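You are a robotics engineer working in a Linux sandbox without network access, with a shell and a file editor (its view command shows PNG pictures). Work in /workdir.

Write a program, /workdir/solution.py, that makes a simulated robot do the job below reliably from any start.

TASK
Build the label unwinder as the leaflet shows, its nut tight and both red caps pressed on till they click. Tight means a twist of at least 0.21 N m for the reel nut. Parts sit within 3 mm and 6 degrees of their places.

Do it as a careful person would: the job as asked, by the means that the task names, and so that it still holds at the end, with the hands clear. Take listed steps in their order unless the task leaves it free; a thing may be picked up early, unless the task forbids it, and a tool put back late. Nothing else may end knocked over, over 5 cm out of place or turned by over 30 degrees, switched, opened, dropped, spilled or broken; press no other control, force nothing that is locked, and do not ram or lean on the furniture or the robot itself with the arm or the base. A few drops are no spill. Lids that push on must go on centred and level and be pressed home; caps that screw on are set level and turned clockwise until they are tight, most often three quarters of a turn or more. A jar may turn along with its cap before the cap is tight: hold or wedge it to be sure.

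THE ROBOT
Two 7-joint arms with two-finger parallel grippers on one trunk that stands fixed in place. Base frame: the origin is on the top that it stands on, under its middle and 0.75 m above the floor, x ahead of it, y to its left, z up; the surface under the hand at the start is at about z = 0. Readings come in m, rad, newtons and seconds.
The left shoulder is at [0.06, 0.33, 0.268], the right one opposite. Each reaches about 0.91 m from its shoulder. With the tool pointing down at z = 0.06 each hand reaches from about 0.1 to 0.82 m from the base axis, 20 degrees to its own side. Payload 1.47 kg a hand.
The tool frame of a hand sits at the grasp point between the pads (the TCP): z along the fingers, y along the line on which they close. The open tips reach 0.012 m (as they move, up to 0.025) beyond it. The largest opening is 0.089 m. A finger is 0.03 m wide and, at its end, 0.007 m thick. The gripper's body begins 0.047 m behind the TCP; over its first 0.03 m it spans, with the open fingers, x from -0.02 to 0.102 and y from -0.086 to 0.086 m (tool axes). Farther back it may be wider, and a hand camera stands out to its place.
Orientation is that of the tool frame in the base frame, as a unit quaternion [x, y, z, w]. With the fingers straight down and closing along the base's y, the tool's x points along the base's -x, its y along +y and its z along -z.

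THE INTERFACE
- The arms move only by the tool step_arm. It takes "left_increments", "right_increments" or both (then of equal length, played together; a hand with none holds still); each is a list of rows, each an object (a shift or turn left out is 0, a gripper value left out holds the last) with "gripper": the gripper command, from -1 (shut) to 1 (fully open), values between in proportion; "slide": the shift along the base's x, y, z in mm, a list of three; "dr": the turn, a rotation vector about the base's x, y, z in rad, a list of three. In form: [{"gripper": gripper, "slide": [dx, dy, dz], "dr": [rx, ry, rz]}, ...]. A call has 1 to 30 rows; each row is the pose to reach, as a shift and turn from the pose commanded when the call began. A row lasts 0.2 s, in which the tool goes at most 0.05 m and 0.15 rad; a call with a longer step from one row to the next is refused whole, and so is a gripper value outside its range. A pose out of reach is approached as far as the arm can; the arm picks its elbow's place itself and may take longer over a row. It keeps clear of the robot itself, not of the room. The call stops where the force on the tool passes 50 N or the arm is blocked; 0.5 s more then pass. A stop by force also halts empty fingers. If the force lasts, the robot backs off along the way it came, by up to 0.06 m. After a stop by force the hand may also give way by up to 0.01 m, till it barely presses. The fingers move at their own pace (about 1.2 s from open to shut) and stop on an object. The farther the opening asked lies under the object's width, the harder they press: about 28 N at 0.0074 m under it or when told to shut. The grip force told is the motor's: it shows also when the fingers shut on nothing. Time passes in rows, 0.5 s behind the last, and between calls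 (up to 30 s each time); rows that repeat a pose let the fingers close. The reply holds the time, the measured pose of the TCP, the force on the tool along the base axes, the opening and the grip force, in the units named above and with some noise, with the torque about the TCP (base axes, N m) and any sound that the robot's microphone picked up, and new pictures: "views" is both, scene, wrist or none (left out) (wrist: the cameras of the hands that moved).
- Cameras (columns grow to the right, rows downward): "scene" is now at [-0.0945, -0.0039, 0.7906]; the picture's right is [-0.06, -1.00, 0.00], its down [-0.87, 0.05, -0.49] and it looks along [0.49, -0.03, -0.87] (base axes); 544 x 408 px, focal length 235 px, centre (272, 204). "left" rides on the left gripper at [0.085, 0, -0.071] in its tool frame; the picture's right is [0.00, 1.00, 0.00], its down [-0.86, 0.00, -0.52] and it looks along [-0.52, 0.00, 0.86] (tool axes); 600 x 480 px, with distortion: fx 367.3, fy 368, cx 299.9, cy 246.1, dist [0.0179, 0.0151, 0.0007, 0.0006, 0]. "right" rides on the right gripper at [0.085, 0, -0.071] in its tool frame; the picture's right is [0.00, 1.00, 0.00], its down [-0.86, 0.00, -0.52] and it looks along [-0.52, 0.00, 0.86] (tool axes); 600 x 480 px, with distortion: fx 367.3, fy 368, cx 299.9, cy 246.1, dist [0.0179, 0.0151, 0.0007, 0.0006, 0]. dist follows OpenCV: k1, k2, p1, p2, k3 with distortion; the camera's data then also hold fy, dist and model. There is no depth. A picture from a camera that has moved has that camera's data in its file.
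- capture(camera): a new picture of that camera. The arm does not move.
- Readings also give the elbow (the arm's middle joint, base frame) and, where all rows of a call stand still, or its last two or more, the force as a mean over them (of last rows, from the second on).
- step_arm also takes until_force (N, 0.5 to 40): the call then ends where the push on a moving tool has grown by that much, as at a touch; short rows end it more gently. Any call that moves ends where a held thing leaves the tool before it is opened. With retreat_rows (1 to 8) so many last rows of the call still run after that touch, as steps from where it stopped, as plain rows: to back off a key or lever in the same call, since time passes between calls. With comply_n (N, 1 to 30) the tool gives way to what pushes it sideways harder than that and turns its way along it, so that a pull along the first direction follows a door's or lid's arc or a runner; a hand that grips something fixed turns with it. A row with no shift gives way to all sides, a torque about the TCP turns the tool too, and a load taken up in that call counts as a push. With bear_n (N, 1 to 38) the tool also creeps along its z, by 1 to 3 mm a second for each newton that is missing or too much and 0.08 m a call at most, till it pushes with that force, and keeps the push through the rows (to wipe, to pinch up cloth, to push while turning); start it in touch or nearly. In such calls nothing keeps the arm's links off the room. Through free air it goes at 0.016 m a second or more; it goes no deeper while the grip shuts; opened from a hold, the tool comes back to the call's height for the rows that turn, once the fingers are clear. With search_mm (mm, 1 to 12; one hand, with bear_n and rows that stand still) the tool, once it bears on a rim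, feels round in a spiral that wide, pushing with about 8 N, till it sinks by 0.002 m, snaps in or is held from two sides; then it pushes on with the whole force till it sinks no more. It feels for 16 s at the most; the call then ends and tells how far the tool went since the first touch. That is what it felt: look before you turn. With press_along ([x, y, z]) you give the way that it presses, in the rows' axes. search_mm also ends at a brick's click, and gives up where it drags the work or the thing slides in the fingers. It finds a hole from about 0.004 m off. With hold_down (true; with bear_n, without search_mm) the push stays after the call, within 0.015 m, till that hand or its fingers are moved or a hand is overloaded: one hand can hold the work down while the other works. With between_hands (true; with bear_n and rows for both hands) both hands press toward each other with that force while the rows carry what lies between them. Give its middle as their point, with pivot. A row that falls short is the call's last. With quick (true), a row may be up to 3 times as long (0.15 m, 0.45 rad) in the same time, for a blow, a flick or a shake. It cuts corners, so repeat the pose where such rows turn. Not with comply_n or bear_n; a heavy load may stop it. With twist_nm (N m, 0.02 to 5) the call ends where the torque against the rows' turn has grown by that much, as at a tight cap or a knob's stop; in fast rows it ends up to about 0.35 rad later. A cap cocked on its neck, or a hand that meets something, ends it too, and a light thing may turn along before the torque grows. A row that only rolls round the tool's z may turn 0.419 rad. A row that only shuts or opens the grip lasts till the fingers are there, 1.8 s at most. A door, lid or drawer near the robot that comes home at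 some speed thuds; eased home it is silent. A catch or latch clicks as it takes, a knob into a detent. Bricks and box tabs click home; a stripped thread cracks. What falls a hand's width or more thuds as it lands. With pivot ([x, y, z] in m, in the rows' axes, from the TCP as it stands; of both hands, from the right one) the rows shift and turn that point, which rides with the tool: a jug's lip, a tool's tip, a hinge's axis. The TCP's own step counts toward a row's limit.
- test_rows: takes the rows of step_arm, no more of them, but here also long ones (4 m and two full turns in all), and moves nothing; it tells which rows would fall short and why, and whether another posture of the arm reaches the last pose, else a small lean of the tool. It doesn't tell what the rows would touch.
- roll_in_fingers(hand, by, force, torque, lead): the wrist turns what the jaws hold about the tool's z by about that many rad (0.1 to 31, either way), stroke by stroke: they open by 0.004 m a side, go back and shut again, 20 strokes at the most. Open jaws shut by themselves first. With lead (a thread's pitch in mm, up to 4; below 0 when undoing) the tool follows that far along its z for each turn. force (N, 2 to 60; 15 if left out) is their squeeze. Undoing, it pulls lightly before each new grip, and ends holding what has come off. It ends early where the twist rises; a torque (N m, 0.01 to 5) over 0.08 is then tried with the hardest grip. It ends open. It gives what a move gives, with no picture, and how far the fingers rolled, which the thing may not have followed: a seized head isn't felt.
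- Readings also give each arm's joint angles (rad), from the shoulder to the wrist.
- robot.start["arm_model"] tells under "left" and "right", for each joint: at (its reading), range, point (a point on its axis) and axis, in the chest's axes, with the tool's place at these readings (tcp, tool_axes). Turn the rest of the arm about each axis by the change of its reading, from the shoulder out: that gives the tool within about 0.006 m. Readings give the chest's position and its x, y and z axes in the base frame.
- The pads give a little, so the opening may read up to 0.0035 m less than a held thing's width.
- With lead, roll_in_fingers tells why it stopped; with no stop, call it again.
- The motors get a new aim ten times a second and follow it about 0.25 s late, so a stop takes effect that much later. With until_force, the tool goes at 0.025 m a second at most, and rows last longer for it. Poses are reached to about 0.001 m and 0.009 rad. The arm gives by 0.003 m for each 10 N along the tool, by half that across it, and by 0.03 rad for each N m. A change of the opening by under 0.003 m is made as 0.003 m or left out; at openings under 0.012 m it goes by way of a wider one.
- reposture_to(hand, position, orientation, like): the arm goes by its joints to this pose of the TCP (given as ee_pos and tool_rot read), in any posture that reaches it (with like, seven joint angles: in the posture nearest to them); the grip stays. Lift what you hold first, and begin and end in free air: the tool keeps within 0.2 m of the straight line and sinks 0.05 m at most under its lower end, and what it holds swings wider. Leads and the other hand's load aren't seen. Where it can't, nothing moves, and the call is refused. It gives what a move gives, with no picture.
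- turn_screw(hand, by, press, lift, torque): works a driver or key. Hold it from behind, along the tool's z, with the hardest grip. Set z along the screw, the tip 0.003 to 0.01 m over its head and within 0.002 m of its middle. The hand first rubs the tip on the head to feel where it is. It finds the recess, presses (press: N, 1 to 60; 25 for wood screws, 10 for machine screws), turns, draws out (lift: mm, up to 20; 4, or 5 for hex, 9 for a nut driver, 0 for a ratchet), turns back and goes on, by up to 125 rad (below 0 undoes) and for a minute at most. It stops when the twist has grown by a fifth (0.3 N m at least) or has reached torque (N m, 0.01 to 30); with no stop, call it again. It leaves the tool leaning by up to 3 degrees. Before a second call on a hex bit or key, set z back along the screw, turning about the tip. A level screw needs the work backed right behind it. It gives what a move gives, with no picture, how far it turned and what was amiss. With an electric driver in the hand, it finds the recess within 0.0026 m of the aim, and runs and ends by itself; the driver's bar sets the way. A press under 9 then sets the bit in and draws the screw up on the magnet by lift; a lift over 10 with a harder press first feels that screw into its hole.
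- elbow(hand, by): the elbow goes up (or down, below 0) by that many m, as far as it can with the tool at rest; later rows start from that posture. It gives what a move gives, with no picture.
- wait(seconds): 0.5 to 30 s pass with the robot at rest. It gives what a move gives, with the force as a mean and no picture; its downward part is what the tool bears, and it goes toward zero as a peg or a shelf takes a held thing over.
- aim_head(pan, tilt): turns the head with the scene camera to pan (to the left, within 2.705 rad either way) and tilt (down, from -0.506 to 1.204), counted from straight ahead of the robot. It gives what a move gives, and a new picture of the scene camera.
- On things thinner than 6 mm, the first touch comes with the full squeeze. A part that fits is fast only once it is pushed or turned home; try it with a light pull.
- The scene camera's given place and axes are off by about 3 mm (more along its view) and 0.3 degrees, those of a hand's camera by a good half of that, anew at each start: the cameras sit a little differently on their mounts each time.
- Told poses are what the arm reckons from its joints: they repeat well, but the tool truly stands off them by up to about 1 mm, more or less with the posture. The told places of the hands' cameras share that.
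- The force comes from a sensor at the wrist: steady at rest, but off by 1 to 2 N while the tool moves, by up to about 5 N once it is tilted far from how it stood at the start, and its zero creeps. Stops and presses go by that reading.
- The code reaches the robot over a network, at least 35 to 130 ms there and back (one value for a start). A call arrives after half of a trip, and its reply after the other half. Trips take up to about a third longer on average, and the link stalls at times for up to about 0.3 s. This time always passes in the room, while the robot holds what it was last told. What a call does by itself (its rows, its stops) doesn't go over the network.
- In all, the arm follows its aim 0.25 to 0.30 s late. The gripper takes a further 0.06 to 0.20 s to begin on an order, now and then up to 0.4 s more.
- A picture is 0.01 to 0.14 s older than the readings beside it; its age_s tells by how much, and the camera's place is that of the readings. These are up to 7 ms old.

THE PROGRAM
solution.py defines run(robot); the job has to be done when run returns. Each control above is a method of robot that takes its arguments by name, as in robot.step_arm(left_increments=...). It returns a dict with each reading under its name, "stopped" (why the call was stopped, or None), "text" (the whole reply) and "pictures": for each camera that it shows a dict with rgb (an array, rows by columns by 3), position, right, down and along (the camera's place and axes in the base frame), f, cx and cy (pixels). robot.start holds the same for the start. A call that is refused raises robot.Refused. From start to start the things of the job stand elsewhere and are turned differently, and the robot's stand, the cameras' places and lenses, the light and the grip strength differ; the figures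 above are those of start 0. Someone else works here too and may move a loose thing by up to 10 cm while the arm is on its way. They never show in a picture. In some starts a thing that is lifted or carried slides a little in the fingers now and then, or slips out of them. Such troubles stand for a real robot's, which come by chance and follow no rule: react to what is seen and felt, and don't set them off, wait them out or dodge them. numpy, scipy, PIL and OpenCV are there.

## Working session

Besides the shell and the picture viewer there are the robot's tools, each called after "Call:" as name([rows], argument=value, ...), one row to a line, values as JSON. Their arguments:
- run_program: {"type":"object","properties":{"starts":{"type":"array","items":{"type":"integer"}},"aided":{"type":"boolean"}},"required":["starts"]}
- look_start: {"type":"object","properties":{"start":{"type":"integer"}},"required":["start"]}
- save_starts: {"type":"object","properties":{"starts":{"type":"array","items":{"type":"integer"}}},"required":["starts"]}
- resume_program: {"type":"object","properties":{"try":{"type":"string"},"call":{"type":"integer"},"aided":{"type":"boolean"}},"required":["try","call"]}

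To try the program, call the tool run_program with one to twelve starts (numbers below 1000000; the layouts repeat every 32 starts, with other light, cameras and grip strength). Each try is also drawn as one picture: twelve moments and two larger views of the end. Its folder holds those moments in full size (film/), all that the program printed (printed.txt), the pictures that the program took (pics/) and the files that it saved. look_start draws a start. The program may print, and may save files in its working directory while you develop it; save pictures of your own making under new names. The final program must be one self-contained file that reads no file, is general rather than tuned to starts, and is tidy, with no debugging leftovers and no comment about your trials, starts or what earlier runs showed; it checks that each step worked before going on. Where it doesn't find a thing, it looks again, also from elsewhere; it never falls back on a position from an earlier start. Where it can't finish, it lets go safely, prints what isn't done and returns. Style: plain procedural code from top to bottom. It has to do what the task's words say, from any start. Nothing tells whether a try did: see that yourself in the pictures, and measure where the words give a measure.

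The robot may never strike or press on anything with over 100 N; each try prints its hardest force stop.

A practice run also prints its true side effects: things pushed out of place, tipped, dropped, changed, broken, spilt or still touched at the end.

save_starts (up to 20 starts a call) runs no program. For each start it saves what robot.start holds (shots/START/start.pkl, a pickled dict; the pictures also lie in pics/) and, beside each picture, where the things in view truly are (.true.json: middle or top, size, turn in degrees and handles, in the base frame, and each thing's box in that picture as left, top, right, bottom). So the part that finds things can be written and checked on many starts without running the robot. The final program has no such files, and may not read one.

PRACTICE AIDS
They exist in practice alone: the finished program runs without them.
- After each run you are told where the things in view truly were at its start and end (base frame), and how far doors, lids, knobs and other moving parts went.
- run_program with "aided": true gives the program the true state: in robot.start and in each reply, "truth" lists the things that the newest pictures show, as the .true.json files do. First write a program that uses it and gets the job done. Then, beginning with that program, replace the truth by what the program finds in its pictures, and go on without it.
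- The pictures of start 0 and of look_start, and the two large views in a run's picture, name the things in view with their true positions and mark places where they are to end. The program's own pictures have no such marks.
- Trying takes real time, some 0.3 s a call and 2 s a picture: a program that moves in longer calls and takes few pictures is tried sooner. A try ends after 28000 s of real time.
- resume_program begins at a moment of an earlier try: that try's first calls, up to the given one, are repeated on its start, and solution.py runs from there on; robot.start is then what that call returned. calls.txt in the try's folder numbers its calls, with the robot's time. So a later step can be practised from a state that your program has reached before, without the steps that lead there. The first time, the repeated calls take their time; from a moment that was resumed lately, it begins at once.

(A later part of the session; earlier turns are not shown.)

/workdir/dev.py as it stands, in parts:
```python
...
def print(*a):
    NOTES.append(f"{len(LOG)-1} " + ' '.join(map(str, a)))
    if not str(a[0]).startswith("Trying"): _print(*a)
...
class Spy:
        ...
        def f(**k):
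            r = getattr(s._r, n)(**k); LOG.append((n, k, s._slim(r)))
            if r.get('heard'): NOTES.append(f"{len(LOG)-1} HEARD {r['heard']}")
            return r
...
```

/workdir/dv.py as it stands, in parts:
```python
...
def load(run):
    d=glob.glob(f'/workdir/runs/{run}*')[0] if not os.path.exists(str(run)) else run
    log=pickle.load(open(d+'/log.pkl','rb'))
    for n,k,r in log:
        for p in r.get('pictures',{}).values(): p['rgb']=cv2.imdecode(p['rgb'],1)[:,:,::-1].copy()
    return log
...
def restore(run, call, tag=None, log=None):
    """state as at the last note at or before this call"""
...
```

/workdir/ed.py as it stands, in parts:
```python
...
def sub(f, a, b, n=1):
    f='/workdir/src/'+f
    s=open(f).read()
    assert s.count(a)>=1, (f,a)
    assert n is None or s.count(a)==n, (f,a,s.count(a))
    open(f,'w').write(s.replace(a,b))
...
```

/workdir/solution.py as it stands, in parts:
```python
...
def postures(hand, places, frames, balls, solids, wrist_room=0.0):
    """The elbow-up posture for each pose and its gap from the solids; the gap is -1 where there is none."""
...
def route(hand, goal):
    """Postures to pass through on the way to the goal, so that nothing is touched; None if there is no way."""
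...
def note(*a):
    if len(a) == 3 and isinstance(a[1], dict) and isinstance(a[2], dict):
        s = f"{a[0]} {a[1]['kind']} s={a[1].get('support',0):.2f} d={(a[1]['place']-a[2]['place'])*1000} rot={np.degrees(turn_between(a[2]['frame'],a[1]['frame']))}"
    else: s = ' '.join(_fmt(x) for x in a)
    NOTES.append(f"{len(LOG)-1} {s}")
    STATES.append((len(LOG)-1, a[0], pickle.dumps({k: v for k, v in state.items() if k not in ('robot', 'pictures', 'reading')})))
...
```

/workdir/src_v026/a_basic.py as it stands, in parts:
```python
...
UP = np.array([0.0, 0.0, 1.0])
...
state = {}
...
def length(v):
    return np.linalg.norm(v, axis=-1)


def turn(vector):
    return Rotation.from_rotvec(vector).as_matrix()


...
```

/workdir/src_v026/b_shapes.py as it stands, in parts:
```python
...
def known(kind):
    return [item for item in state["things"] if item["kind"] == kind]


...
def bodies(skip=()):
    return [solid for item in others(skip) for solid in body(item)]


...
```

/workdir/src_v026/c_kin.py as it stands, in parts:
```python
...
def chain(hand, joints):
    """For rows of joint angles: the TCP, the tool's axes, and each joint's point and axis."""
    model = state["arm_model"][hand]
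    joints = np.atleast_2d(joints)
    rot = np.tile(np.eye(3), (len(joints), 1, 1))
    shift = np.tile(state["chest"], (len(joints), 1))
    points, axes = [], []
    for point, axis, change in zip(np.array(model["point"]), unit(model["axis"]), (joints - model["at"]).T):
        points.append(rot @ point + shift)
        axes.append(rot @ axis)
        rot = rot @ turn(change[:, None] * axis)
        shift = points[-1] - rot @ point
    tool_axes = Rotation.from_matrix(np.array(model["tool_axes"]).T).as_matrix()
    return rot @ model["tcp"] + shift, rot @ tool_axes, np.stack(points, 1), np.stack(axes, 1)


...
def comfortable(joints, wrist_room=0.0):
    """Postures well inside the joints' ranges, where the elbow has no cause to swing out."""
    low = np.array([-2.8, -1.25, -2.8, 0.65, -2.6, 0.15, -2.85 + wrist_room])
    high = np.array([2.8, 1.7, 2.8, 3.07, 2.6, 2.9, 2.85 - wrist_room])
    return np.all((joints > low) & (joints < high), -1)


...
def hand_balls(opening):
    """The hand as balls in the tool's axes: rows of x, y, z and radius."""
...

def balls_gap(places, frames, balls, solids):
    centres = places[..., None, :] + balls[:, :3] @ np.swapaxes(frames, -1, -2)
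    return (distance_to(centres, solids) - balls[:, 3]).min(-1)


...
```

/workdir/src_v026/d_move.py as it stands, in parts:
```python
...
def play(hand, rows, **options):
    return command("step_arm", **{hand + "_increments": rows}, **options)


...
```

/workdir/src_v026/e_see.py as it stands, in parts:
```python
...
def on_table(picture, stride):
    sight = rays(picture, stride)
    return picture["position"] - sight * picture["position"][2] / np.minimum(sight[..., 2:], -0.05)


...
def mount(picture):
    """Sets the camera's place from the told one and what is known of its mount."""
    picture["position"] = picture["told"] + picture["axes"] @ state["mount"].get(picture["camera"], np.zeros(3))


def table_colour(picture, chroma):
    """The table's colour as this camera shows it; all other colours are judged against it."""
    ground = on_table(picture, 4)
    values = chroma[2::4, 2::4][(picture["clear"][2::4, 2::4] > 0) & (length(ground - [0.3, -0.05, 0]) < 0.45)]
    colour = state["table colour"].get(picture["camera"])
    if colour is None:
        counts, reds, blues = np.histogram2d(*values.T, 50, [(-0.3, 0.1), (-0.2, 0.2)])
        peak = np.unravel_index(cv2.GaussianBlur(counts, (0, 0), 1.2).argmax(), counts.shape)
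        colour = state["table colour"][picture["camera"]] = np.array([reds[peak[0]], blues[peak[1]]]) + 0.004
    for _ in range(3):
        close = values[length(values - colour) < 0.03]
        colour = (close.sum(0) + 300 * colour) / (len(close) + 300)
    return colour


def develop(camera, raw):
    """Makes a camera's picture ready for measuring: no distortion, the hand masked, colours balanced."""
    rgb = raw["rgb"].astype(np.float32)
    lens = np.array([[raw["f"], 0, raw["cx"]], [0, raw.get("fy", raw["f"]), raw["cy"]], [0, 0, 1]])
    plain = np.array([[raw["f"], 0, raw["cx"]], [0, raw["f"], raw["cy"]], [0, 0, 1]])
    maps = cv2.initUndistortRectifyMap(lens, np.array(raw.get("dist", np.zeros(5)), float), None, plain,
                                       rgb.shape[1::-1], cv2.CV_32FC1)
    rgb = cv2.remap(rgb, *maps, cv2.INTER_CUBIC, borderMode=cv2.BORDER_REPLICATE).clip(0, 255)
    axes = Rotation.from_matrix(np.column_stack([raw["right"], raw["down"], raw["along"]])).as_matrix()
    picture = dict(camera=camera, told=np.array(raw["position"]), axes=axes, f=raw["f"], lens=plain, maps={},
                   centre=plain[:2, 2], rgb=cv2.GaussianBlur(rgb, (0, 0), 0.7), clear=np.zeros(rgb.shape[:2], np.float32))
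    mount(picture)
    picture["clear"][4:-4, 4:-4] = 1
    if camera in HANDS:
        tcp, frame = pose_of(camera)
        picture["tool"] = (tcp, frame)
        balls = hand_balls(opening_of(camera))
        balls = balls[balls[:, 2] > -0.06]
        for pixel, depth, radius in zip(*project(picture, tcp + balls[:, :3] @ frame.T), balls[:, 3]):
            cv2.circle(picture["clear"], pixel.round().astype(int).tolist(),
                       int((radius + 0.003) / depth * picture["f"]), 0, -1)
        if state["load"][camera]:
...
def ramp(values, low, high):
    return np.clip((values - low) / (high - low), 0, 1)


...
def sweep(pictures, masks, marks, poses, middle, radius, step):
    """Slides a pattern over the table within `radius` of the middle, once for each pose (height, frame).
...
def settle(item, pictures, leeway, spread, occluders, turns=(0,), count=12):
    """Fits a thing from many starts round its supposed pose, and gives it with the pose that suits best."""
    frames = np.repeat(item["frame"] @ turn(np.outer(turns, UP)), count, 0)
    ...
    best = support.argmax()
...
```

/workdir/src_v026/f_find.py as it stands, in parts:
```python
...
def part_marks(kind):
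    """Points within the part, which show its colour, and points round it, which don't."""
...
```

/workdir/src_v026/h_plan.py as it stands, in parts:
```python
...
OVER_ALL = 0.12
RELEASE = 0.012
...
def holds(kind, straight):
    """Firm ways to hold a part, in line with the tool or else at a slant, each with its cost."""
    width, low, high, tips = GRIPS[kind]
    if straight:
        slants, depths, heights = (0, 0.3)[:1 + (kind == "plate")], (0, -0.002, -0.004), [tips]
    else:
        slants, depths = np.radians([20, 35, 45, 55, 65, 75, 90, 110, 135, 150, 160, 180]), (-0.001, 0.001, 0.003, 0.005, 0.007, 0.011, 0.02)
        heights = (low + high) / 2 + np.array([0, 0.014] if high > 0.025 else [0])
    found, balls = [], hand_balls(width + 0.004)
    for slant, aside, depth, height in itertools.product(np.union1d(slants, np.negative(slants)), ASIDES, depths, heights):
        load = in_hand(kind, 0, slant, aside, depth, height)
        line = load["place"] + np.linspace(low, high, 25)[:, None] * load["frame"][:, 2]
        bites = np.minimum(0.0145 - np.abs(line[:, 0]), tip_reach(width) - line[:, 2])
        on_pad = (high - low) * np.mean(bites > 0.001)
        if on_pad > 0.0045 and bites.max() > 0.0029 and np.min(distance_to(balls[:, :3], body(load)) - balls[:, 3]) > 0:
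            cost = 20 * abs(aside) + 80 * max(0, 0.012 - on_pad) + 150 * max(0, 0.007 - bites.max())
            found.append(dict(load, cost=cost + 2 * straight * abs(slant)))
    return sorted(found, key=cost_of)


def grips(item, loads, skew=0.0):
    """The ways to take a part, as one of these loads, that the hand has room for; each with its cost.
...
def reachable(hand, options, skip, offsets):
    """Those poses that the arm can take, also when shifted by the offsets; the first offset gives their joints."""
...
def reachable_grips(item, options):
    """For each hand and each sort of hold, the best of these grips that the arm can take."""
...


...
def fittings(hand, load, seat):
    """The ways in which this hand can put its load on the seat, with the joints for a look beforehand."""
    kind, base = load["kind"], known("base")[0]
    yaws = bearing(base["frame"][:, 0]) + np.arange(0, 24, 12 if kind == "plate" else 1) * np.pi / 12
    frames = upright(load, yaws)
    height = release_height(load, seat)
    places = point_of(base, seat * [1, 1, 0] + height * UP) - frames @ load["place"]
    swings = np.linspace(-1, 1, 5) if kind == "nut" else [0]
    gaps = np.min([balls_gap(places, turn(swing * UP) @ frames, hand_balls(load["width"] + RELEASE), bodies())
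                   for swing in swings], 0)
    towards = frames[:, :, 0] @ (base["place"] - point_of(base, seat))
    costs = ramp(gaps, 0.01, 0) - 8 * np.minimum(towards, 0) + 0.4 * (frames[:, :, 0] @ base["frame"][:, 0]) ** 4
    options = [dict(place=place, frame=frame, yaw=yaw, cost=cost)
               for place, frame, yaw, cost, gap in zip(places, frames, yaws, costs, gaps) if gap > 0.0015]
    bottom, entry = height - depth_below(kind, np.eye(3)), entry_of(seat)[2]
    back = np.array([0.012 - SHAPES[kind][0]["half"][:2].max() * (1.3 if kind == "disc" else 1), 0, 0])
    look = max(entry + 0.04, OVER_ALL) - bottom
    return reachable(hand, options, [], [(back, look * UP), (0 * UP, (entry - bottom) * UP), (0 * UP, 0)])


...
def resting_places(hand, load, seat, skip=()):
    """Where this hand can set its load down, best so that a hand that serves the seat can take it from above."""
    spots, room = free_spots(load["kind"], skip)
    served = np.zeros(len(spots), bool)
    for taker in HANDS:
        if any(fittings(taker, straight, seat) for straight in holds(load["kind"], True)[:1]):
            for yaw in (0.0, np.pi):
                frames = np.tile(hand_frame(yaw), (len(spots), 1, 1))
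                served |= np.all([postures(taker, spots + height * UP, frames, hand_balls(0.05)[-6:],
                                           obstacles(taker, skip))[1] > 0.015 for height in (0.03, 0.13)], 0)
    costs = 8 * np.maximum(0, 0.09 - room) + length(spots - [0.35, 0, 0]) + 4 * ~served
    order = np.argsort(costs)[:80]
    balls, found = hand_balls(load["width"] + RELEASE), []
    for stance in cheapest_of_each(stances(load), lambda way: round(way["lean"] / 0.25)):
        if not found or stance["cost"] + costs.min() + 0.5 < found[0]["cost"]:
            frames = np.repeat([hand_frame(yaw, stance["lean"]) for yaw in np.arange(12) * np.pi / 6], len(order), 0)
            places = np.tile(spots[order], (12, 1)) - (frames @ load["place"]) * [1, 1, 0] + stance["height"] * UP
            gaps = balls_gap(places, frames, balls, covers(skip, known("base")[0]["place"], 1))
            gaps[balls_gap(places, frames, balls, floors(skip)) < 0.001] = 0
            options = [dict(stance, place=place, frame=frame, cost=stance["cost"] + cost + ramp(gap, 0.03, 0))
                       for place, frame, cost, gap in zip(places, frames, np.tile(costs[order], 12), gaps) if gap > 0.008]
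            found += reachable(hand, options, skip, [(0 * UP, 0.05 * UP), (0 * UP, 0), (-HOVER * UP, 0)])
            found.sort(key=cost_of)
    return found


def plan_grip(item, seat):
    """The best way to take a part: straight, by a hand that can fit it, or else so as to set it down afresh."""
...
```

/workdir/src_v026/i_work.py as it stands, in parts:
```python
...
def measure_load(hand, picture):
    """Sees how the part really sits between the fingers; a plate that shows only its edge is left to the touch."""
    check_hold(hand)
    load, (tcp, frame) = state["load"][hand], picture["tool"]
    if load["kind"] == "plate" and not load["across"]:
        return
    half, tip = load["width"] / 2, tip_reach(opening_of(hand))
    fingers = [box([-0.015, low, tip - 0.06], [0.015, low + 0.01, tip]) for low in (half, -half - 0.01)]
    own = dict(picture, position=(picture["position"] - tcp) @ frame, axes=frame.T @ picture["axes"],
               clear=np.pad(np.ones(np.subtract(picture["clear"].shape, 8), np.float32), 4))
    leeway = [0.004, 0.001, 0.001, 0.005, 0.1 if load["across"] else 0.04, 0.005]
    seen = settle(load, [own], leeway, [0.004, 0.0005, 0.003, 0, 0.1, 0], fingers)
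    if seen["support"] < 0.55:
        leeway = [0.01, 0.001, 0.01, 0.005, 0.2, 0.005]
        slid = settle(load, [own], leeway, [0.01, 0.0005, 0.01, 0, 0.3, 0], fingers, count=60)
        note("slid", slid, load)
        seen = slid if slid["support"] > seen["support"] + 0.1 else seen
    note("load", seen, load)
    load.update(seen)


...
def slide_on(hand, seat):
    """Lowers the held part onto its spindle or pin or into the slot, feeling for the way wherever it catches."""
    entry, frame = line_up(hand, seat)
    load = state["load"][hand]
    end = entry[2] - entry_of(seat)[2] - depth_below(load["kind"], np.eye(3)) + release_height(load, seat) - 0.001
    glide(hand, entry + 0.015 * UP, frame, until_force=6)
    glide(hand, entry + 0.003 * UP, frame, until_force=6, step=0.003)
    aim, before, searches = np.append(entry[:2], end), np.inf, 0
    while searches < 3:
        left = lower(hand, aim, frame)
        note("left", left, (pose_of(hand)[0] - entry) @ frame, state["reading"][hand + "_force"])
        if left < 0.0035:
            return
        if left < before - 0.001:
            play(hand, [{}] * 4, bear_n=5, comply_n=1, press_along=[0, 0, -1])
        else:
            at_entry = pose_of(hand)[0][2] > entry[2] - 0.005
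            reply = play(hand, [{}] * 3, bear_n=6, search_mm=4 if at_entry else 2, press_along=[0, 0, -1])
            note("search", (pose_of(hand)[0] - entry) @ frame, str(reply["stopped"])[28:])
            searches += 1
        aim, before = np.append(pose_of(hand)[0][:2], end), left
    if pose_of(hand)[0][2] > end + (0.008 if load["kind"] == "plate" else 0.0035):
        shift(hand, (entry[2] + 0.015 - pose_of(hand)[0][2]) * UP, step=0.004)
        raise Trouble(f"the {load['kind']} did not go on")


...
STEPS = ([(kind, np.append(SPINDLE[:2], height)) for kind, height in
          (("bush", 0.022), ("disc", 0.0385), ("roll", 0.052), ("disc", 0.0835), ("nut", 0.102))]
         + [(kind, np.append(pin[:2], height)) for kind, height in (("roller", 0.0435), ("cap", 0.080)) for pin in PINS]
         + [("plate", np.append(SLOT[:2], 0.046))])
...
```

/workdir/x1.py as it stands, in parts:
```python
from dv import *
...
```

```bash
cd /workdir && export OMP_NUM_THREADS=1 OPENBLAS_NUM_THREADS=1 && cat ed.py && python3 - <<'E'
from ed import *
sub('h_plan.py','''slants, depths, heights = (0, 0.3)[:1 + (kind == "plate")], (0, -0.002, -0.004), [tips]''','''slants, depths, heights = (0, 0.3, 0.5, 0.7) if kind == "plate" else [0], (0, -0.002, -0.004), [tips]''')
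E
python3 x1.py | grep -A3 '0\.[57] '
```

```text
import re
def sub(f, a, b, n=1):
    f='/workdir/src/'+f
    s=open(f).read()
    assert s.count(a)>=1, (f,a)
    assert n is None or s.count(a)==n, (f,a,s.count(a))
    open(f,'w').write(s.replace(a,b))
def func(f, name, new):
    """replace a top-level function"""
    f='/workdir/src/'+f
    s=open(f).read()
    m=re.search(r'^(@functools.cache\n)?def '+name+r'\(.*?(?=\n\n\n|\n*\Z)', s, re.S|re.M)
    assert m,(f,name)
    new=new.strip('\n')
    if new: open(f,'w').write(s[:m.start()]+new+s[m.end():])
    else: open(f,'w').write(s[:m.start()].rstrip('\n')+s[m.end():] if m.start() else s[m.end():])
left 0.5 [-0.0029  0.      0.0297] [0.0106 0.0108] 0
    [[1.39, 0.28, 0.0, 2.04, -0.37, 0.36, 0.59], [nan, nan, nan, nan, nan, nan, nan]] [ 0.0053 -1.    ]
    [[1.36, 0.46, 0.0, 2.03, -0.6, 0.2, 0.8], [nan, nan, nan, nan, nan, nan, nan]] [ 0.0141 -1.    ]
    [[1.35, 0.5, 0.0, 2.01, -0.68, 0.17, 0.87], [nan, nan, nan, nan, nan, nan, nan]] [ 0.0193 -1.    ]
left -0.5 [0.0029 0.     0.0297] [0.0108 0.0106] 0
    [[nan, nan, nan, nan, nan, nan, nan], [1.39, 0.31, 0.0, 1.97, -0.34, 0.4, -2.59]] [-1.     -0.0021]
    [[nan, nan, nan, nan, nan, nan, nan], [1.36, 0.46, 0.0, 2.03, -0.6, 0.2, -2.34]] [-1.      0.0141]
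    [[nan, nan, nan, nan, nan, nan, nan], [1.35, 0.5, 0.0, 2.02, -0.68, 0.17, -2.27]] [-1.      0.0193]
left 0.7 [-0.0039  0.      0.029 ] [-0.0002  0.0084] 0
    [[1.33, 0.27, 0.0, 2.11, -1.09, 0.15, 1.25], [nan, nan, nan, nan, nan, nan, nan]] [ 0.0195 -1.    ]
    [[1.31, 0.48, 0.0, 1.98, -1.64, 0.12, 1.78], [nan, nan, nan, nan, nan, nan, nan]] [-1. -1.]
    [[1.31, 0.52, 0.0, 1.95, -1.76, 0.12, 1.9], [nan, nan, nan, nan, nan, nan, nan]] [-1. -1.]
left -0.7 [0.0039 0.     0.029 ] [ 0.0084 -0.0002] 0
    [[nan, nan, nan, nan, nan, nan, nan], [1.34, 0.28, 0.0, 2.08, -0.96, 0.17, -2.03]] [-1.     0.011]
    [[nan, nan, nan, nan, nan, nan, nan], [1.31, 0.48, 0.0, 1.98, -1.64, 0.12, -1.36]] [-1. -1.]
    [[nan, nan, nan, nan, nan, nan, nan], [1.31, 0.52, 0.0, 1.95, -1.76, 0.12, -1.24]] [-1. -1.]
--
right 0.5 [-0.0029  0.      0.0297] [0.0106 0.0108] 0
    [[1.22, -1.15, 0.0, 3.0, -0.35, 1.65, 2.38], [-0.44, -0.99, 0.0, 2.94, 0.31, 1.59, -2.51]] [0.0303 0.0492]
    [[1.14, -1.06, 0.0, 3.21, -0.39, 1.35, 2.42], [-0.37, -0.86, 0.0, 3.13, 0.35, 1.27, -2.56]] [-1. -1.]
    [[1.12, -0.98, 0.0, 3.24, -0.41, 1.24, 2.44], [-0.35, -0.78, 0.0, 3.15, 0.37, 1.17, -2.59]] [-1. -1.]
right -0.5 [0.0029 0.     0.0297] [0.0108 0.0106] 0
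    [[-0.39, -1.08, 0.0, 2.95, 0.33, 1.65, 0.7], [1.16, -1.23, 0.0, 3.0, -0.37, 1.7, -0.85]] [0.0391 0.023 ]
    [[-0.37, -0.86, 0.0, 3.13, 0.35, 1.27, 0.58], [1.14, -1.06, 0.0, 3.21, -0.39, 1.35, -0.72]] [-1. -1.]
    [[-0.35, -0.78, 0.0, 3.15, 0.37, 1.17, 0.55], [1.12, -0.98, 0.0, 3.24, -0.41, 1.24, -0.7]] [-1. -1.]
right 0.7 [-0.0039  0.      0.029 ] [-0.0002  0.0084] 1
    [[1.38, -0.88, 0.0, 2.95, -0.4, 1.66, 2.59], [-0.56, -0.73, 0.0, 2.87, 0.35, 1.61, -2.68]] [0.0446 0.0638]
    [[1.3, -0.67, 0.0, 3.1, -0.46, 1.3, 2.68], [-0.5, -0.52, 0.0, 3.01, 0.4, 1.27, -2.76]] [-1.      0.0176]
    [[1.28, -0.58, 0.0, 3.12, -0.48, 1.2, 2.72], [-0.49, -0.43, 0.0, 3.02, 0.43, 1.18, -2.8]] [-1.      0.0109]
right -0.7 [0.0039 0.     0.029 ] [ 0.0084 -0.0002] 1
    [[-0.53, -0.81, 0.0, 2.88, 0.37, 1.68, 0.51], [1.34, -0.97, 0.0, 2.96, -0.42, 1.72, -0.62]] [0.0565 0.0361]
    [[-0.5, -0.52, 0.0, 3.01, 0.4, 1.27, 0.38], [1.3, -0.67, 0.0, 3.1, -0.46, 1.3, -0.46]] [ 0.0176 -1.    ]
    [[-0.49, -0.43, 0.0, 3.02, 0.43, 1.18, 0.34], [1.28, -0.58, 0.0, 3.12, -0.48, 1.2, -0.42]] [ 0.0109 -1.    ]
```

```bash
cd /workdir && export OMP_NUM_THREADS=1 OPENBLAS_NUM_THREADS=1 && python3 - <<'E'
from ed import *
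sub('h_plan.py','''(0, 0.3, 0.5, 0.7) if kind''','''(0, 0.3, 0.55, 0.7, 0.8) if kind''')
E
cat > x3.py <<'E'
from dv import *
import time
for call in (449,472):
    log,pic=restore('027_start146',call)
    print(state['arm_model']['right']['range'])
    it=known('plate')[0]; seat=STEPS[-1][1]; t=time.time()
    for g in reachable_grips(it,grips(it,holds('plate',True))): print(g['hand'],g['load']['slant'],g['load']['place'],round(g['cost'],2),[round(f['cost'],2) for f in fittings(g['hand'],g['load'],seat)])
    g=plan_grip(it,seat); print(g['direct'],g['hand'],g['load']['slant'],g['cost'],time.time()-t)
E
python3 x3.py; python3 x1.py | grep -v '^  '
```

```text
[[-3.05433, 3.05433], [-2.02458, 2.05949], [-3.05433, 3.05433], [-0.05236, 3.15905], [-3.05433, 3.05433], [-1.65806, 3.10669], [-3.05433, 3.05433]]
right -0.0 [-0.      0.      0.0304] 0.51 []
right -0.3 [0.0018 0.     0.0341] 1.1 []
right 0.3 [-0.0018  0.      0.0341] 1.14 []
right -0.55 [0.0031 0.     0.0335] 1.66 []
right 0.55 [-0.0031  0.      0.0335] 1.72 []
right -0.7 [0.0079 0.     0.033 ] 2.11 [np.float64(1.22)]
right 0.7 [-0.0079  0.      0.033 ] 2.13 [np.float64(1.33)]
right -0.8 [0.0123 0.     0.0326] 2.37 [np.float64(0.93)]
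right 0.8 [-0.0123  0.      0.0326] 2.41 []
True right -0.7 2.110643741044881 0.73976731300354
[[-3.05433, 3.05433], [-2.02458, 2.05949], [-3.05433, 3.05433], [-0.05236, 3.15905], [-3.05433, 3.05433], [-1.65806, 3.10669], [-3.05433, 3.05433]]
right -0.0 [-0.      0.      0.0304] 0.11 []
left -0.0 [-0.      0.      0.0304] 0.51 []
right 0.3 [-0.0018  0.      0.0301] 0.7 []
right -0.3 [0.0018 0.     0.0301] 0.73 []
left 0.3 [-0.0018  0.      0.0301] 1.12 []
left -0.3 [0.0018 0.     0.0301] 1.12 []
right 0.55 [-0.0031  0.      0.0295] 1.35 []
right -0.55 [0.0031 0.     0.0295] 1.52 []
left 0.55 [-0.0031  0.      0.0295] 1.65 []
left -0.55 [0.0031 0.     0.0295] 1.75 []
right 0.7 [-0.0039  0.      0.029 ] 1.9 [np.float64(1.25)]
right -0.7 [0.0039 0.     0.029 ] 2.02 [np.float64(1.0)]
right 0.8 [-0.0083  0.      0.0286] 2.32 []
right -0.8 [0.0083 0.     0.0286] 2.42 [np.float64(0.55)]
left 0.7 [-0.0039  0.      0.029 ] 2.51 []
left -0.7 [0.0039 0.     0.029 ] 2.61 []
True right 0.7 1.8989293657420805 1.4560234546661377
[ 0.2593 -0.2206 -0.    ] -154.32267293217402 [ 0.1817 -0.29    0.046 ]
left -0.0 [-0.      0.      0.0304] [0.0175 0.0175] 0
left 0.3 [-0.0018  0.      0.0301] [0.0134 0.0134] 0
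left -0.3 [0.0018 0.     0.0301] [0.0134 0.0134] 0
left 0.55 [-0.0031  0.      0.0295] [0.0078 0.0101] 0
left -0.55 [0.0031 0.     0.0295] [0.0101 0.0078] 0
left 0.7 [-0.0039  0.      0.029 ] [-0.0002  0.0084] 0
left -0.7 [0.0039 0.     0.029 ] [ 0.0084 -0.0002] 0
left 0.8 [-0.0083  0.      0.0286] [-0.0019  0.0102] 0
left -0.8 [0.0083 0.     0.0286] [ 0.0102 -0.0019] 0
right -0.0 [-0.      0.      0.0304] [0.0175 0.0175] 0
right 0.3 [-0.0018  0.      0.0301] [0.0134 0.0134] 0
right -0.3 [0.0018 0.     0.0301] [0.0134 0.0134] 0
right 0.55 [-0.0031  0.      0.0295] [0.0078 0.0101] 0
right -0.55 [0.0031 0.     0.0295] [0.0101 0.0078] 0
right 0.7 [-0.0039  0.      0.029 ] [-0.0002  0.0084] 1
right -0.7 [0.0039 0.     0.029 ] [ 0.0084 -0.0002] 1
right 0.8 [-0.0083  0.      0.0286] [-0.0019  0.0102] 0
right -0.8 [0.0083 0.     0.0286] [ 0.0102 -0.0019] 1
```

```bash
cd /workdir && cat exp.sh resume.py; echo ----; cat e6.py; echo ----; cat inject.py; echo ---; cat e3.py; sed -n 445,453p runs/027_start146/calls.txt | cut -c1-150; grep -n "^44[0-9]" runs/027_start146/notes.txt
```

```text
#!/bin/sh
cd /workdir; cat src/[a-y]_*.py dev.py resume.py $1 > solution.py; python3 -m py_compile solution.py

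def resumed(robot, run, call):
    S = [s for s in pickle.load(open(f'/workdir/runs/{run}/states.pkl', 'rb')) if s[0] <= call]
    state['shunned']=dict(left=[],right=[]); state.update(pickle.loads(S[-1][2])); state.update(robot=robot, reading=robot.start)
    log = pickle.load(open(f'/workdir/runs/{run}/log.pkl', 'rb'))
    raw = next(r['pictures']['scene'] for n, k, r in log if n == 'capture')
    raw['rgb'] = cv2.imdecode(raw['rgb'], 1)[:, :, ::-1].copy()
    state['pictures'] = [develop('scene', raw)]
----
def _run(robot):
    state.update({"robot": robot, "reading": robot.start, "arm_model": robot.start["arm_model"],
                  "chest": np.array(robot.start["chest position"]), "things": [], "load": dict.fromkeys(HANDS),
                  "mount": {}, "table colour": {}, "active": "right", "failed grips": [], "last seen": {}, "clicked": False})
    def go(hand, place, frame):
        q=elbow_up(hand, np.array(place), frame)[0]; print(q)
        command("reposture_to", hand=hand, position=list(place), orientation=Rotation.from_matrix(frame).as_quat().tolist(), like=q.tolist())
    go('right',[0.33,-0.2,0.25],hand_frame(np.pi))
    set_opening('right',0.032)
    go('left',[0.33,0.06,0.30],hand_frame(np.pi/2,-0.9))
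    for yaw in (np.pi, np.pi*0.75, np.pi/2, 1.5*np.pi):
        go('right',[0.33,-0.2,0.2],hand_frame(yaw))
        command('capture',camera='left')
----

# ---- fault injection (dev)
NAMES={'unwinder base':'base','reel disc':'disc','pickup label roll':'roll','brass bush':'bush','guide roller':'roller','peel plate':'plate','reel nut':'nut','pin cap':'cap','reel board':'reel board','guide board':'guide board','unwinder leaflet':'leaflet'}
RNG = {}
def rng():
    if not RNG: RNG[0] = np.random.default_rng(int(abs(LOG[0][2]['left_ee_pos'][0] * 1e4 + LOG[0][2]['right_ee_pos'][1] * 1e6)))
    return RNG[0]
def truth(kind):
    r = command('capture', camera='scene')
    return [t for t in r.get('truth', []) if NAMES.get(t['name']) == kind]
def fumble(hand, seat):
    load = state['load'][hand]
    plan = fittings(hand, load, seat)
    now, facing = pose_of(hand)
    goal = chain(hand, plan[0]['joints'])[0][0] if plan else now + 0.05 * UP
    end = now + rng().uniform(0.15, 0.9) * (goal - now)
    n = int(length(end - now) / 0.04) + 2
    path = converge(hand, np.tile(joints_of(hand), (8, 1)), np.linspace(now, end, 8), facing, 12)[0]
    if not (comfortable(path).all() and keeps_off(hand, path, obstacles(hand))): end = now + 0.04 * UP; n = 3
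    rows = [dict(slide=(1000 * (end - now) * (i + 1) / n).tolist(), gripper=-1 if i < n - 3 else min(1, 2 * (load['width'] + 0.008) / FULL_OPENING - 1)) for i in range(n)]
    play(hand, rows); command('wait', seconds=2); play(hand, [dict(gripper=-1)])
    note('DROP', load['kind'], pose_of(hand)[0], str([(t['centre'], t['tilt'], t['yaw']) for t in truth(load['kind'])]).replace(' ', ''))
_line_up = line_up
DONE = set()
def line_up(hand, seat):
    key = tuple(seat)
    if key not in DONE:
        DONE.add(key)
        if rng().uniform() < CHANCE.get(state['load'][hand]['kind'], 0):
            fumble(hand, seat); check_hold(hand)
    return _line_up(hand, seat)
---
CHANCE = dict(bush=.3, disc=.3, roll=.4, nut=.7, roller=.3, cap=.5, plate=1.1)
_do_step = do_step
SKIP = []
def do_step(kind, seat):
    if tuple(seat[:2]) in SKIP: return
    try: _do_step(kind, seat)
    except Failure as f:
        print('Stopped: FAILURE', f); SKIP.append(tuple(seat[:2]))
        if carrier(): set_down(carrier(), seat)
445 1023.9 s step_arm
446 1026.1 s step_arm
447 1027.3 s step_arm
448 1028.7 s step_arm
449 1028.8 s capture
450 1040.1 s reposture_to
451 1040.9 s reposture_to
452 1042.5 s reposture_to
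453 1044.3 s reposture_to
184:445 press 15 [ 242.2 -265.4  113.4] [-1.7, 6.21, 13.34]
185:446 HEARD snap
186:446 press 26 [ 242.5 -265.7  112.3] [-3.66, 12.1, 24.36]
187:449 confirm 0.9048 0.8113 [ 0.2  0.4 -0.7] -154.3
188:449 plan plate [ 503.9 -417.8   38. ] ax[0.0, 0.0, 1.0] s=0.00 right False 0 [-0.   0.  30.4] 0.02 8.147
```

```bash
cd /workdir && awk 'length>120 {print FILENAME": "FNR": "length": "$0}' src/*.py; grep -n "note(" src/*.py | cut -c1-140; python3 -m pyflakes --version; python3 -m flake8 --version
```

```text
src/e_see.py: 62: 122:                    centre=plain[:2, 2], rgb=cv2.GaussianBlur(rgb, (0, 0), 0.7), clear=np.zeros(rgb.shape[:2], np.float32))
src/f_find.py: 26: 125:         return [("grey", inside, 1), ("teal", inside, any("seat" in disc for disc in known("disc"))), ("table", around, 0.5)]
src/f_find.py: 43: 123:     return settle(item, pictures, [0.02, 0.02, 0.004, 0.004, 0.004, 0.1], [0.005, 0.005, 0.003, 0, 0, 0.02], solids, turns)
src/f_find.py: 144: 122:         places, layer = sweep(pictures, masks, part_marks(kind), list(zip(level + depths, frames)), middle, radius, 0.003)
src/g_look.py: 41: 122:         goal = next((joints[i] for i in np.argsort(costs)[:20] if np.isfinite(costs[i]) and route(hand, joints[i])), None)
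src/h_plan.py: 61: 141:         slants, depths = np.radians([20, 35, 45, 55, 65, 75, 90, 110, 135, 150, 160, 180]), (-0.001, 0.001, 0.003, 0.005, 0.007, 0.011, 0.02)
src/h_plan.py: 64: 123:     for slant, aside, depth, height in itertools.product(np.union1d(slants, np.negative(slants)), ASIDES, depths, heights):
src/h_plan.py: 118: 121:     joints, gaps = zip(*(postures(hand, places + frames @ own + world, frames, wrist, solids) for own, world in offsets))
src/h_plan.py: 237: 122:                        for place, frame, cost, gap in zip(places, frames, np.tile(costs[order], 12), gaps) if gap > 0.008]
src/i_work.py: 130: 141:     note("plan", item, grip["hand"], grip["direct"], np.degrees(grip["load"]["slant"]), grip["load"]["place"], grip["opening"], grip["cost"])
src/f_find.py:181:    note("ends", item["kind"], evidence(item), evidence(flipped))
src/g_look.py:88:        note("find base", *sightings)
src/g_look.py:107:    note("inspect", seen)
src/g_look.py:117:    note("spot", item)
src/g_look.py:131:    note("board", seen, board)
src/g_look.py:151:        note("fixture", item)
src/i_work.py:36:        note("slid", slid, load)
src/i_work.py:38:    note("load", seen, load)
src/i_work.py:57:    note("hover", seen, item)
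src/i_work.py:82:    note("grip", hand, pose_of(hand)[0] - place, opening_of(hand), reply["stopped"])
src/i_work.py:105:    note("set down", rest["place"], np.degrees(rest["lean"]), rest["drop"], rest["cost"])
src/i_work.py:130:    note("plan", item, grip["hand"], grip["direct"], np.degrees(grip["load"]["slant"]), grip["load"]["place"], grip["openi
src/i_work.py:147:    note("base", base, known("base")[0])
src/i_work.py:176:        note("left", left, (pose_of(hand)[0] - entry) @ frame, state["reading"][hand + "_force"])
src/i_work.py:184:            note("search", (pose_of(hand)[0] - entry) @ frame, str(reply["stopped"])[28:])
src/i_work.py:201:        note("roll", pose_of(hand)[0] - place, reply["fingers rolled"], reply["stopped"], reply.get("heard"))
src/i_work.py:218:            note("press", force, pose_of(hand)[0], state["reading"].get(hand + "_mean force"))
src/i_work.py:239:    note("confirm", seen["support"], base["support"], miss, np.degrees(bearing(base["frame"][:, 0])))
python3.13: No module named pyflakes
python3.13: No module named flake8
```

```bash
cd /workdir && grep -h -B3 -A6 "did not get through" runs/027_start15[38]/notes.txt | cut -c1-260; echo; sed -n 1,45p runs/027_start158/notes.txt | tail -28 | cut -c1-200
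```

```text
460 load plate s=0.81 d=[ 2.   0.1 -0.4] rot=[ 0.3  4.2 -0.4]
460 set down [263.8  42.   42.3] 40 0 4.524
462 HEARD thud
462 Trying again: the right arm did not get through: stopped (right hand): the held thing left the tool; the commanded pose is now the measured one.
466 spot plate [ 495.3 -247.9    1.7] ax[0.55, -0.83, 0.0] s=0.59
470 inspect plate [ 495.  -247.3    1.7] ax[0.55, -0.83, 0.0] s=0.73
470 plan plate [ 495.  -247.3    1.7] ax[0.55, -0.83, 0.0] s=0.73 right False 55 [ 8.   0.  25.2] 0.069 10.61
473 hover plate s=0.87 d=[ 2.2  0.6 -0.3] rot=[ 0.3 -0.4 -0. ]
476 grip right [0.  0.  1.7] 0.0601 None
479 load plate s=0.79 d=[-1.1 -0.  -2.8] rot=[-0.  -0.9 -0.1]
--
90 grip right [ 0.3  0.4 -0.1] 0.0295 None
93 load bush s=0.68 d=[-0.5 -0.3  0.5] rot=[ 0.1  0.6 -0.1]
93 set down [308.1  70.   29.2] -15 0 0.9149
95 Trying again: the right arm did not get through: stopped (right hand): the held thing left the tool; the commanded pose is now the measured one.
99 spot bush [368.3 101.8   6.9] ax[0.04, -0.01, 1.0] s=0.87
103 inspect bush [369.1 101.5   6. ] ax[-0.0, -0.0, 1.0] s=0.88
103 plan bush [369.1 101.5   6. ] ax[-0.0, -0.0, 1.0] s=0.88 right True 0 [ 0.   0.  21.2] 0.048 0.6856
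106 hover bush s=0.89 d=[ 0.2 -0.4 -0.1] rot=[ 0.  0. -0.]
109 grip right [0.5 0.1 0. ] 0.0295 None
112 load bush s=0.67 d=[-0.8  0.   0.4] rot=[ 0.  -0.1  0. ]

23 ends roll 0.0267 0
23 spot roll [229.7 308.   29. ] ax[0.0, 0.0, 1.0] s=0.87
23 spot bush [147.6 177.7   6. ] ax[-0.0, 0.0, 1.0] s=0.82
23 plan bush [147.6 177.7   6. ] ax[-0.0, 0.0, 1.0] s=0.82 right True 0 [ 0.   0.  21.2] 0.048 0.7218
28 hover bush s=0.88 d=[-0.7 -0.  -0.2] rot=[ 0.1 -0.  -0. ]
31 grip right [-0.3  0.1 -0.3] 0.0316 None
34 load bush s=0.81 d=[-0.5  0.4  0.3] rot=[-0.  0.  0.]
38 DROP bush [212.1  82.6 120.2] [([0.173,0.135,0.015],90,-101.0)]
38 Trying again: the bush has left the fingers.
42 spot bush [170.8 133.5  14.4] ax[-0.98, 0.19, 0.06] s=0.73
46 inspect bush [171.7 133.7  15.1] ax[-0.98, 0.19, 0.0] s=0.84
46 plan bush [171.7 133.7  15.1] ax[-0.98, 0.19, 0.0] s=0.84 right False -35 [-4.   0.  19.7] 0.048 4.222
50 hover bush s=0.88 d=[ 0.4  0.2 -0.2] rot=[0.  0.2 0.2]
53 grip right [-0.4 -0.3 -0.1] 0.0295 None
56 load bush s=0.70 d=[-1.  -0.2  0.4] rot=[ 0.1 -0.  -0.1]
56 set down [289.9  75.2  29. ] -15 9.455e-05 0.8892
62 Trying again: the bush has left the fingers.
66 spot bush [328.3  62.8   6. ] ax[-0.0, 0.0, 1.0] s=0.88
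66 plan bush [328.3  62.8   6. ] ax[-0.0, 0.0, 1.0] s=0.88 right True 0 [ 0.   0.  21.2] 0.048 0.4616
69 hover bush s=0.87 d=[-0.1 -0.4 -0.2] rot=[0.1 0.  0. ]
72 grip right [-0.3  0.6 -0.1] 0.0321 None
75 Trying again: the bush has left the fingers.
79 spot bush [344.6  57.3  13.9] ax[1.0, -0.01, 0.01] s=0.64
83 inspect bush [344.3  57.7  15.1] ax[-1.0, 0.01, 0.01] s=0.84
83 plan bush [344.3  57.7  15.1] ax[-1.0, 0.01, 0.01] s=0.84 right False -35 [-4.   0.  19.7] 0.048 4.312
87 hover bush s=0.83 d=[-0.2  0.5 -0.3] rot=[-0.  -0.3 -0.1]
90 grip right [ 0.3  0.4 -0.1] 0.0295 None
93 load bush s=0.68 d=[-0.5 -0.3  0.5] rot=[ 0.1  0.6 -0.1]
```

```bash
cd /workdir && python3 - <<'E'
from dv import *
log=load('027_start158')
for i in list(range(53,64))+list(range(71,77))+list(range(89,97)):
    n,k,r=log[i]
    print(i,n,r.get('clock'),r.get('right_ee_pos'),r.get('right_opening'),r.get('right_finger_force'),r.get('right_force'),str(r.get('stopped'))[:80],r.get('heard'))
E
grep -h "left the" runs/02[157]*/notes.txt | wc -l; grep -c "DROP" runs/027*/notes.txt; grep -c "left the" runs/02[157]*/notes.txt
```

```text
53 step_arm 100.0 [0.1853, 0.131, 0.0295] 0.0295 27.5 [-1.0, 0.4, -0.6] None None
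54 step_arm 101.5 [0.1852, 0.131, 0.054] 0.0295 28.4 [-0.6, 0.6, -2.1] None None
55 step_arm 102.7 [0.185, 0.1313, 0.0894] 0.0295 28.0 [-0.4, 0.4, -2.0] None None
56 capture None None None None None None None
57 reposture_to 104.5 [0.1851, 0.1312, 0.1396] 0.0295 27.7 [-0.2, 0.7, -2.1] None None
58 reposture_to 106.0 [0.2434, 0.065, 0.1021] 0.0295 28.3 [0.1, 0.2, -0.9] None None
59 reposture_to 107.5 [0.2902, 0.0749, 0.1401] 0.0295 27.5 [0.2, 0.0, 0.0] None None
60 reposture_to 108.5 [0.2898, 0.0756, 0.0789] 0.0295 28.1 [0.1, 0.2, 0.0] None None
61 step_arm 110.4 [0.2902, 0.0749, 0.0432] 0.0 13.5 [0.2, 0.1, 0.8] stopped in row 2 (right hand): the held thing left the tool; the commanded pose  None
62 step_arm 112.7 [0.2899, 0.0753, 0.0277] 0.0 21.7 [0.2, 0.1, 0.6] None None
63 reposture_to 114.7 [0.278, 0.0752, 0.2416] 0.0 21.3 [0.3, 0.2, -0.2] None None
71 step_arm 126.2 [0.3275, 0.0624, 0.0272] 0.0484 0.0 [0.3, 0.1, 0.2] None None
72 step_arm 127.7 [0.3279, 0.063, 0.0271] 0.0321 28.1 [0.1, 0.2, 0.3] None None
73 step_arm 129.1 [0.3274, 0.0629, 0.0523] 0.0321 27.9 [0.1, -0.2, -0.7] None None
74 step_arm 130.2 [0.3278, 0.0626, 0.088] 0.0 1.5 [-0.1, 0.2, 0.6] stopped in row 3 (right hand): the held thing left the tool; the commanded pose  None
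75 capture None None None None None None None
76 reposture_to 131.9 [0.3216, 0.0831, 0.2412] 0.0 23.2 [0.3, -0.2, -0.1] None None
89 step_arm 153.7 [0.3308, 0.0588, 0.0296] 0.0476 0.1 [-0.3, 0.6, 1.8] None None
90 step_arm 155.1 [0.3307, 0.0587, 0.0296] 0.0295 27.8 [-0.2, 0.7, 1.8] None None
91 step_arm 156.5 [0.3306, 0.0582, 0.0546] 0.0295 27.8 [-0.5, 0.7, 0.7] None None
92 step_arm 157.8 [0.3301, 0.0586, 0.0895] 0.0295 28.2 [-0.3, 0.7, 1.0] None None
93 capture None None None None None None None
94 reposture_to 159.6 [0.3301, 0.0588, 0.1399] 0.0295 27.9 [-0.3, 0.8, 1.1] None None
95 reposture_to 162.5 [0.3085, 0.07, 0.1407] 0.0 20.8 [-0.2, 0.1, -0.1] stopped (right hand): the held thing left the tool; the commanded pose is now th None
96 reposture_to 164.0 [0.3225, 0.0747, 0.2409] 0.0 19.9 [0.2, -0.1, 0.3] None None
56
runs/027_start146/notes.txt:3
runs/027_start147/notes.txt:4
runs/027_start150/notes.txt:6
runs/027_start151/notes.txt:5
runs/027_start152/notes.txt:4
runs/027_start153/notes.txt:4
runs/027_start155/notes.txt:9
runs/027_start158/notes.txt:4
runs/027_start172/notes.txt:2
runs/027_start181/notes.txt:2
runs/021_start100/notes.txt:1
runs/021_start101/notes.txt:0
runs/021_start104/notes.txt:0
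runs/021_start107/notes.txt:0
runs/021_start108/notes.txt:2
runs/021_start117/notes.txt:0
runs/021_start121/notes.txt:1
runs/021_start122/notes.txt:2
runs/021_start124/notes.txt:0
runs/021_start125/notes.txt:2
runs/021_start127/notes.txt:0
runs/021_start98/notes.txt:0
runs/025_start133/notes.txt:0
runs/025_start134/notes.txt:1
runs/025_start135/notes.txt:0
runs/025_start139/notes.txt:0
runs/025_start140/notes.txt:0
runs/025_start141/notes.txt:0
runs/025_start142/notes.txt:0
runs/025_start143/notes.txt:0
runs/025_start144/notes.txt:0
runs/025_start149/notes.txt:0
runs/025_start157/notes.txt:0
runs/025_start159/notes.txt:0
runs/027_start146/notes.txt:3
runs/027_start147/notes.txt:4
runs/027_start150/notes.txt:6
runs/027_start151/notes.txt:5
runs/027_start152/notes.txt:4
runs/027_start153/notes.txt:5
runs/027_start155/notes.txt:9
runs/027_start158/notes.txt:7
runs/027_start172/notes.txt:2
runs/027_start181/notes.txt:2
```

```bash
cd /workdir && python3 - <<'E'
from ed import *
sub('e_see.py','''    picture = dict(camera=camera, told=np.array(raw["position"]), axes=axes, f=raw["f"], lens=plain, maps={},
                   centre=plain[:2, 2], rgb=cv2.GaussianBlur(rgb, (0, 0), 0.7), clear=np.zeros(rgb.shape[:2], np.float32))
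    mount(picture)
    picture["clear"][4:-4, 4:-4] = 1
''','''    picture = dict(camera=camera, told=np.array(raw["position"]), axes=axes, f=raw["f"], lens=plain, maps={},
                   centre=plain[:2, 2], rgb=cv2.GaussianBlur(rgb, (0, 0), 0.7), clear=without_border(rgb))
    mount(picture)
''')
sub('e_see.py','''def develop(camera, raw):''','''def without_border(rgb):
    return np.pad(np.ones(rgb[4:-4, 4:-4].shape[:2], np.float32), 4)


def develop(camera, raw):''')
sub('i_work.py','''clear=np.pad(np.ones(np.subtract(picture["clear"].shape, 8), np.float32), 4))''','''clear=without_border(picture["rgb"]))''')
sub('f_find.py','''        return [("grey", inside, 1), ("teal", inside, any("seat" in disc for disc in known("disc"))), ("table", around, 0.5)]''',
'''        carries_disc = any("seat" in disc for disc in known("disc"))
        return [("grey", inside, 1), ("teal", inside, carries_disc), ("table", around, 0.5)]''')
sub('f_find.py','''    return settle(item, pictures, [0.02, 0.02, 0.004, 0.004, 0.004, 0.1], [0.005, 0.005, 0.003, 0, 0, 0.02], solids, turns)''',
'''    return settle(item, pictures, [0.02, 0.02, 0.004, 0.004, 0.004, 0.1], [0.005, 0.005, 0.003, 0, 0, 0.02],
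                  solids, turns)''')
sub('f_find.py','''        places, layer = sweep(pictures, masks, part_marks(kind), list(zip(level + depths, frames)), middle, radius, 0.003)''',
'''        poses = list(zip(level + depths, frames))
        places, layer = sweep(pictures, masks, part_marks(kind), poses, middle, radius, 0.003)''')
sub('g_look.py','''        goal = next((joints[i] for i in np.argsort(costs)[:20] if np.isfinite(costs[i]) and route(hand, joints[i])), None)''',
'''        choice = [joints[i] for i in np.argsort(costs)[:20] if np.isfinite(costs[i])]
        goal = next((posture for posture in choice if route(hand, posture)), None)''')
sub('h_plan.py','''        slants, depths, heights = (0, 0.3, 0.55, 0.7, 0.8) if kind == "plate" else [0], (0, -0.002, -0.004), [tips]
    else:
        slants, depths = np.radians([20, 35, 45, 55, 65, 75, 90, 110, 135, 150, 160, 180]), (-0.001, 0.001, 0.003, 0.005, 0.007, 0.011, 0.02)
''','''        slants = np.array([0, 0.3, 0.55, 0.7, 0.8] if kind == "plate" else [0])
        depths, heights = (0, -0.002, -0.004), [tips]
    else:
        slants = np.radians([20, 35, 45, 55, 65, 75, 90, 110, 135, 150, 160, 180])
        depths = (-0.001, 0.001, 0.003, 0.005, 0.007, 0.011, 0.02)
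''')
sub('h_plan.py','np.union1d(slants, np.negative(slants))','np.union1d(slants, -slants)')
sub('h_plan.py','''    joints, gaps = zip(*(postures(hand, places + frames @ own + world, frames, wrist, solids) for own, world in offsets))''',
'''    joints, gaps = zip(*(postures(hand, places + frames @ own + world, frames, wrist, solids)
                         for own, world in offsets))''')
sub('h_plan.py','''            options = [dict(stance, place=place, frame=frame, cost=stance["cost"] + cost + ramp(gap, 0.03, 0))
                       for place, frame, cost, gap in zip(places, frames, np.tile(costs[order], 12), gaps) if gap > 0.008]''',
'''            totals = stance["cost"] + np.tile(costs[order], 12) + ramp(gaps, 0.03, 0)
            options = [dict(stance, place=places[i], frame=frames[i], cost=totals[i])
                       for i in np.flatnonzero(gaps > 0.008)]''')
E
awk 'length>120 {print FILENAME": "FNR": "length": "$0}' src/*.py; grep -n "wrist_room" src/*.py
cat > final.sh <<'E'
#!/bin/sh
cd /workdir; cat src/[a-y]_*.py | grep -v '^ *note(' > solution.py; python3 -m py_compile solution.py; wc -l solution.py
E
chmod +x final.sh; ./final.sh
python3 - <<'E'
import ast,re
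s=open('/workdir/solution.py').read(); t=ast.parse(s)
names=[n.name for n in t.body if isinstance(n,(ast.FunctionDef,ast.ClassDef))]+[x.id for n in t.body if isinstance(n,ast.Assign) for x in n.targets if isinstance(x,ast.Name)]
for n in names:
    c=len(re.findall(r'\b'+n+r'\b',s))
    if c<2: print('unused',n)
import collections
print([n for n,c in collections.Counter(names).items() if c>1])
for f in t.body:
    if isinstance(f,ast.FunctionDef):
        loads={x.id for x in ast.walk(f) if isinstance(x,ast.Name) and isinstance(x.ctx,ast.Load)}
        st={x.id for x in ast.walk(f) if isinstance(x,ast.Name) and isinstance(x.ctx,ast.Store)}|{a.arg for a in f.args.args}
        u=st-loads-{'_'}
        if u: print(f.name,'unused locals',u)
        sh=st&set(names)
        if sh: print(f.name,'shadows',sh)
E
```

```text
src/i_work.py: 130: 141:     note("plan", item, grip["hand"], grip["direct"], np.degrees(grip["load"]["slant"]), grip["load"]["place"], grip["opening"], grip["cost"])
src/c_kin.py:52:def comfortable(joints, wrist_room=0.0):
src/c_kin.py:54:    low = np.array([-2.8, -1.25, -2.8, 0.65, -2.6, 0.15, -2.85 + wrist_room])
src/c_kin.py:55:    high = np.array([2.8, 1.7, 2.8, 3.07, 2.6, 2.9, 2.85 - wrist_room])
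src/c_kin.py:133:def postures(hand, places, frames, balls, solids, wrist_room=0.0):
src/c_kin.py:137:    fine = comfortable(joints, wrist_room)
1770 solution.py
unused run
[]
chain shadows {'shift'}
table_colour shadows {'ground'}
sweep unused locals {'score'}
fittings shadows {'swing', 'look'}
slide_on unused locals {'reply'}
```

```bash
cd /workdir && python3 - <<'E'
from ed import *
sub('c_kin.py','def comfortable(joints, wrist_room=0.0):','def comfortable(joints):')
sub('c_kin.py','-2.85 + wrist_room','-2.85'); sub('c_kin.py','2.85 - wrist_room','2.85')
sub('c_kin.py','balls, solids, wrist_room=0.0):','balls, solids):'); sub('c_kin.py','comfortable(joints, wrist_room)','comfortable(joints)')
sub('c_kin.py','shift = np.tile','origin = np.tile'); sub('c_kin.py','rot @ point + shift','rot @ point + origin'); sub('c_kin.py','shift = points[-1]','origin = points[-1]'); sub('c_kin.py','model["tcp"] + shift','model["tcp"] + origin')
sub('e_see.py','''    ground = on_table(picture, 4)
    values = chroma[2::4, 2::4][(picture["clear"][2::4, 2::4] > 0) & (length(ground - [0.3, -0.05, 0]) < 0.45)]''',
'''    within_reach = length(on_table(picture, 4) - [0.3, -0.05, 0]) < 0.45
    values = chroma[2::4, 2::4][(picture["clear"][2::4, 2::4] > 0) & within_reach]''')
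sub('h_plan.py','''    swings = np.linspace(-1, 1, 5) if kind == "nut" else [0]
    gaps = np.min([balls_gap(places, turn(swing * UP) @ frames, hand_balls(load["width"] + RELEASE), bodies())
                   for swing in swings], 0)''','''    strokes = np.linspace(-1, 1, 5) if kind == "nut" else [0]
    gaps = np.min([balls_gap(places, turn(stroke * UP) @ frames, hand_balls(load["width"] + RELEASE), bodies())
                   for stroke in strokes], 0)''')
sub('h_plan.py','''    look = max(entry + 0.04, OVER_ALL) - bottom
    return reachable(hand, options, [], [(back, look * UP),''','''    rise = max(entry + 0.04, OVER_ALL) - bottom
    return reachable(hand, options, [], [(back, rise * UP),''')
sub('i_work.py','''            reply = play(hand, [{}] * 3, bear_n=6,''','''            play(hand, [{}] * 3, bear_n=6,''')
sub('i_work.py','''str(reply["stopped"])[28:])''','''str(state["reading"]["stopped"])[28:])''')
E
./build.sh; export OMP_NUM_THREADS=1 OPENBLAS_NUM_THREADS=1; python3 x3.py | grep True
```

```text
1831 solution.py
True right -0.7 2.110643741044881 0.7905011177062988
True right 0.7 1.8989293657420805 1.5013182163238525
```

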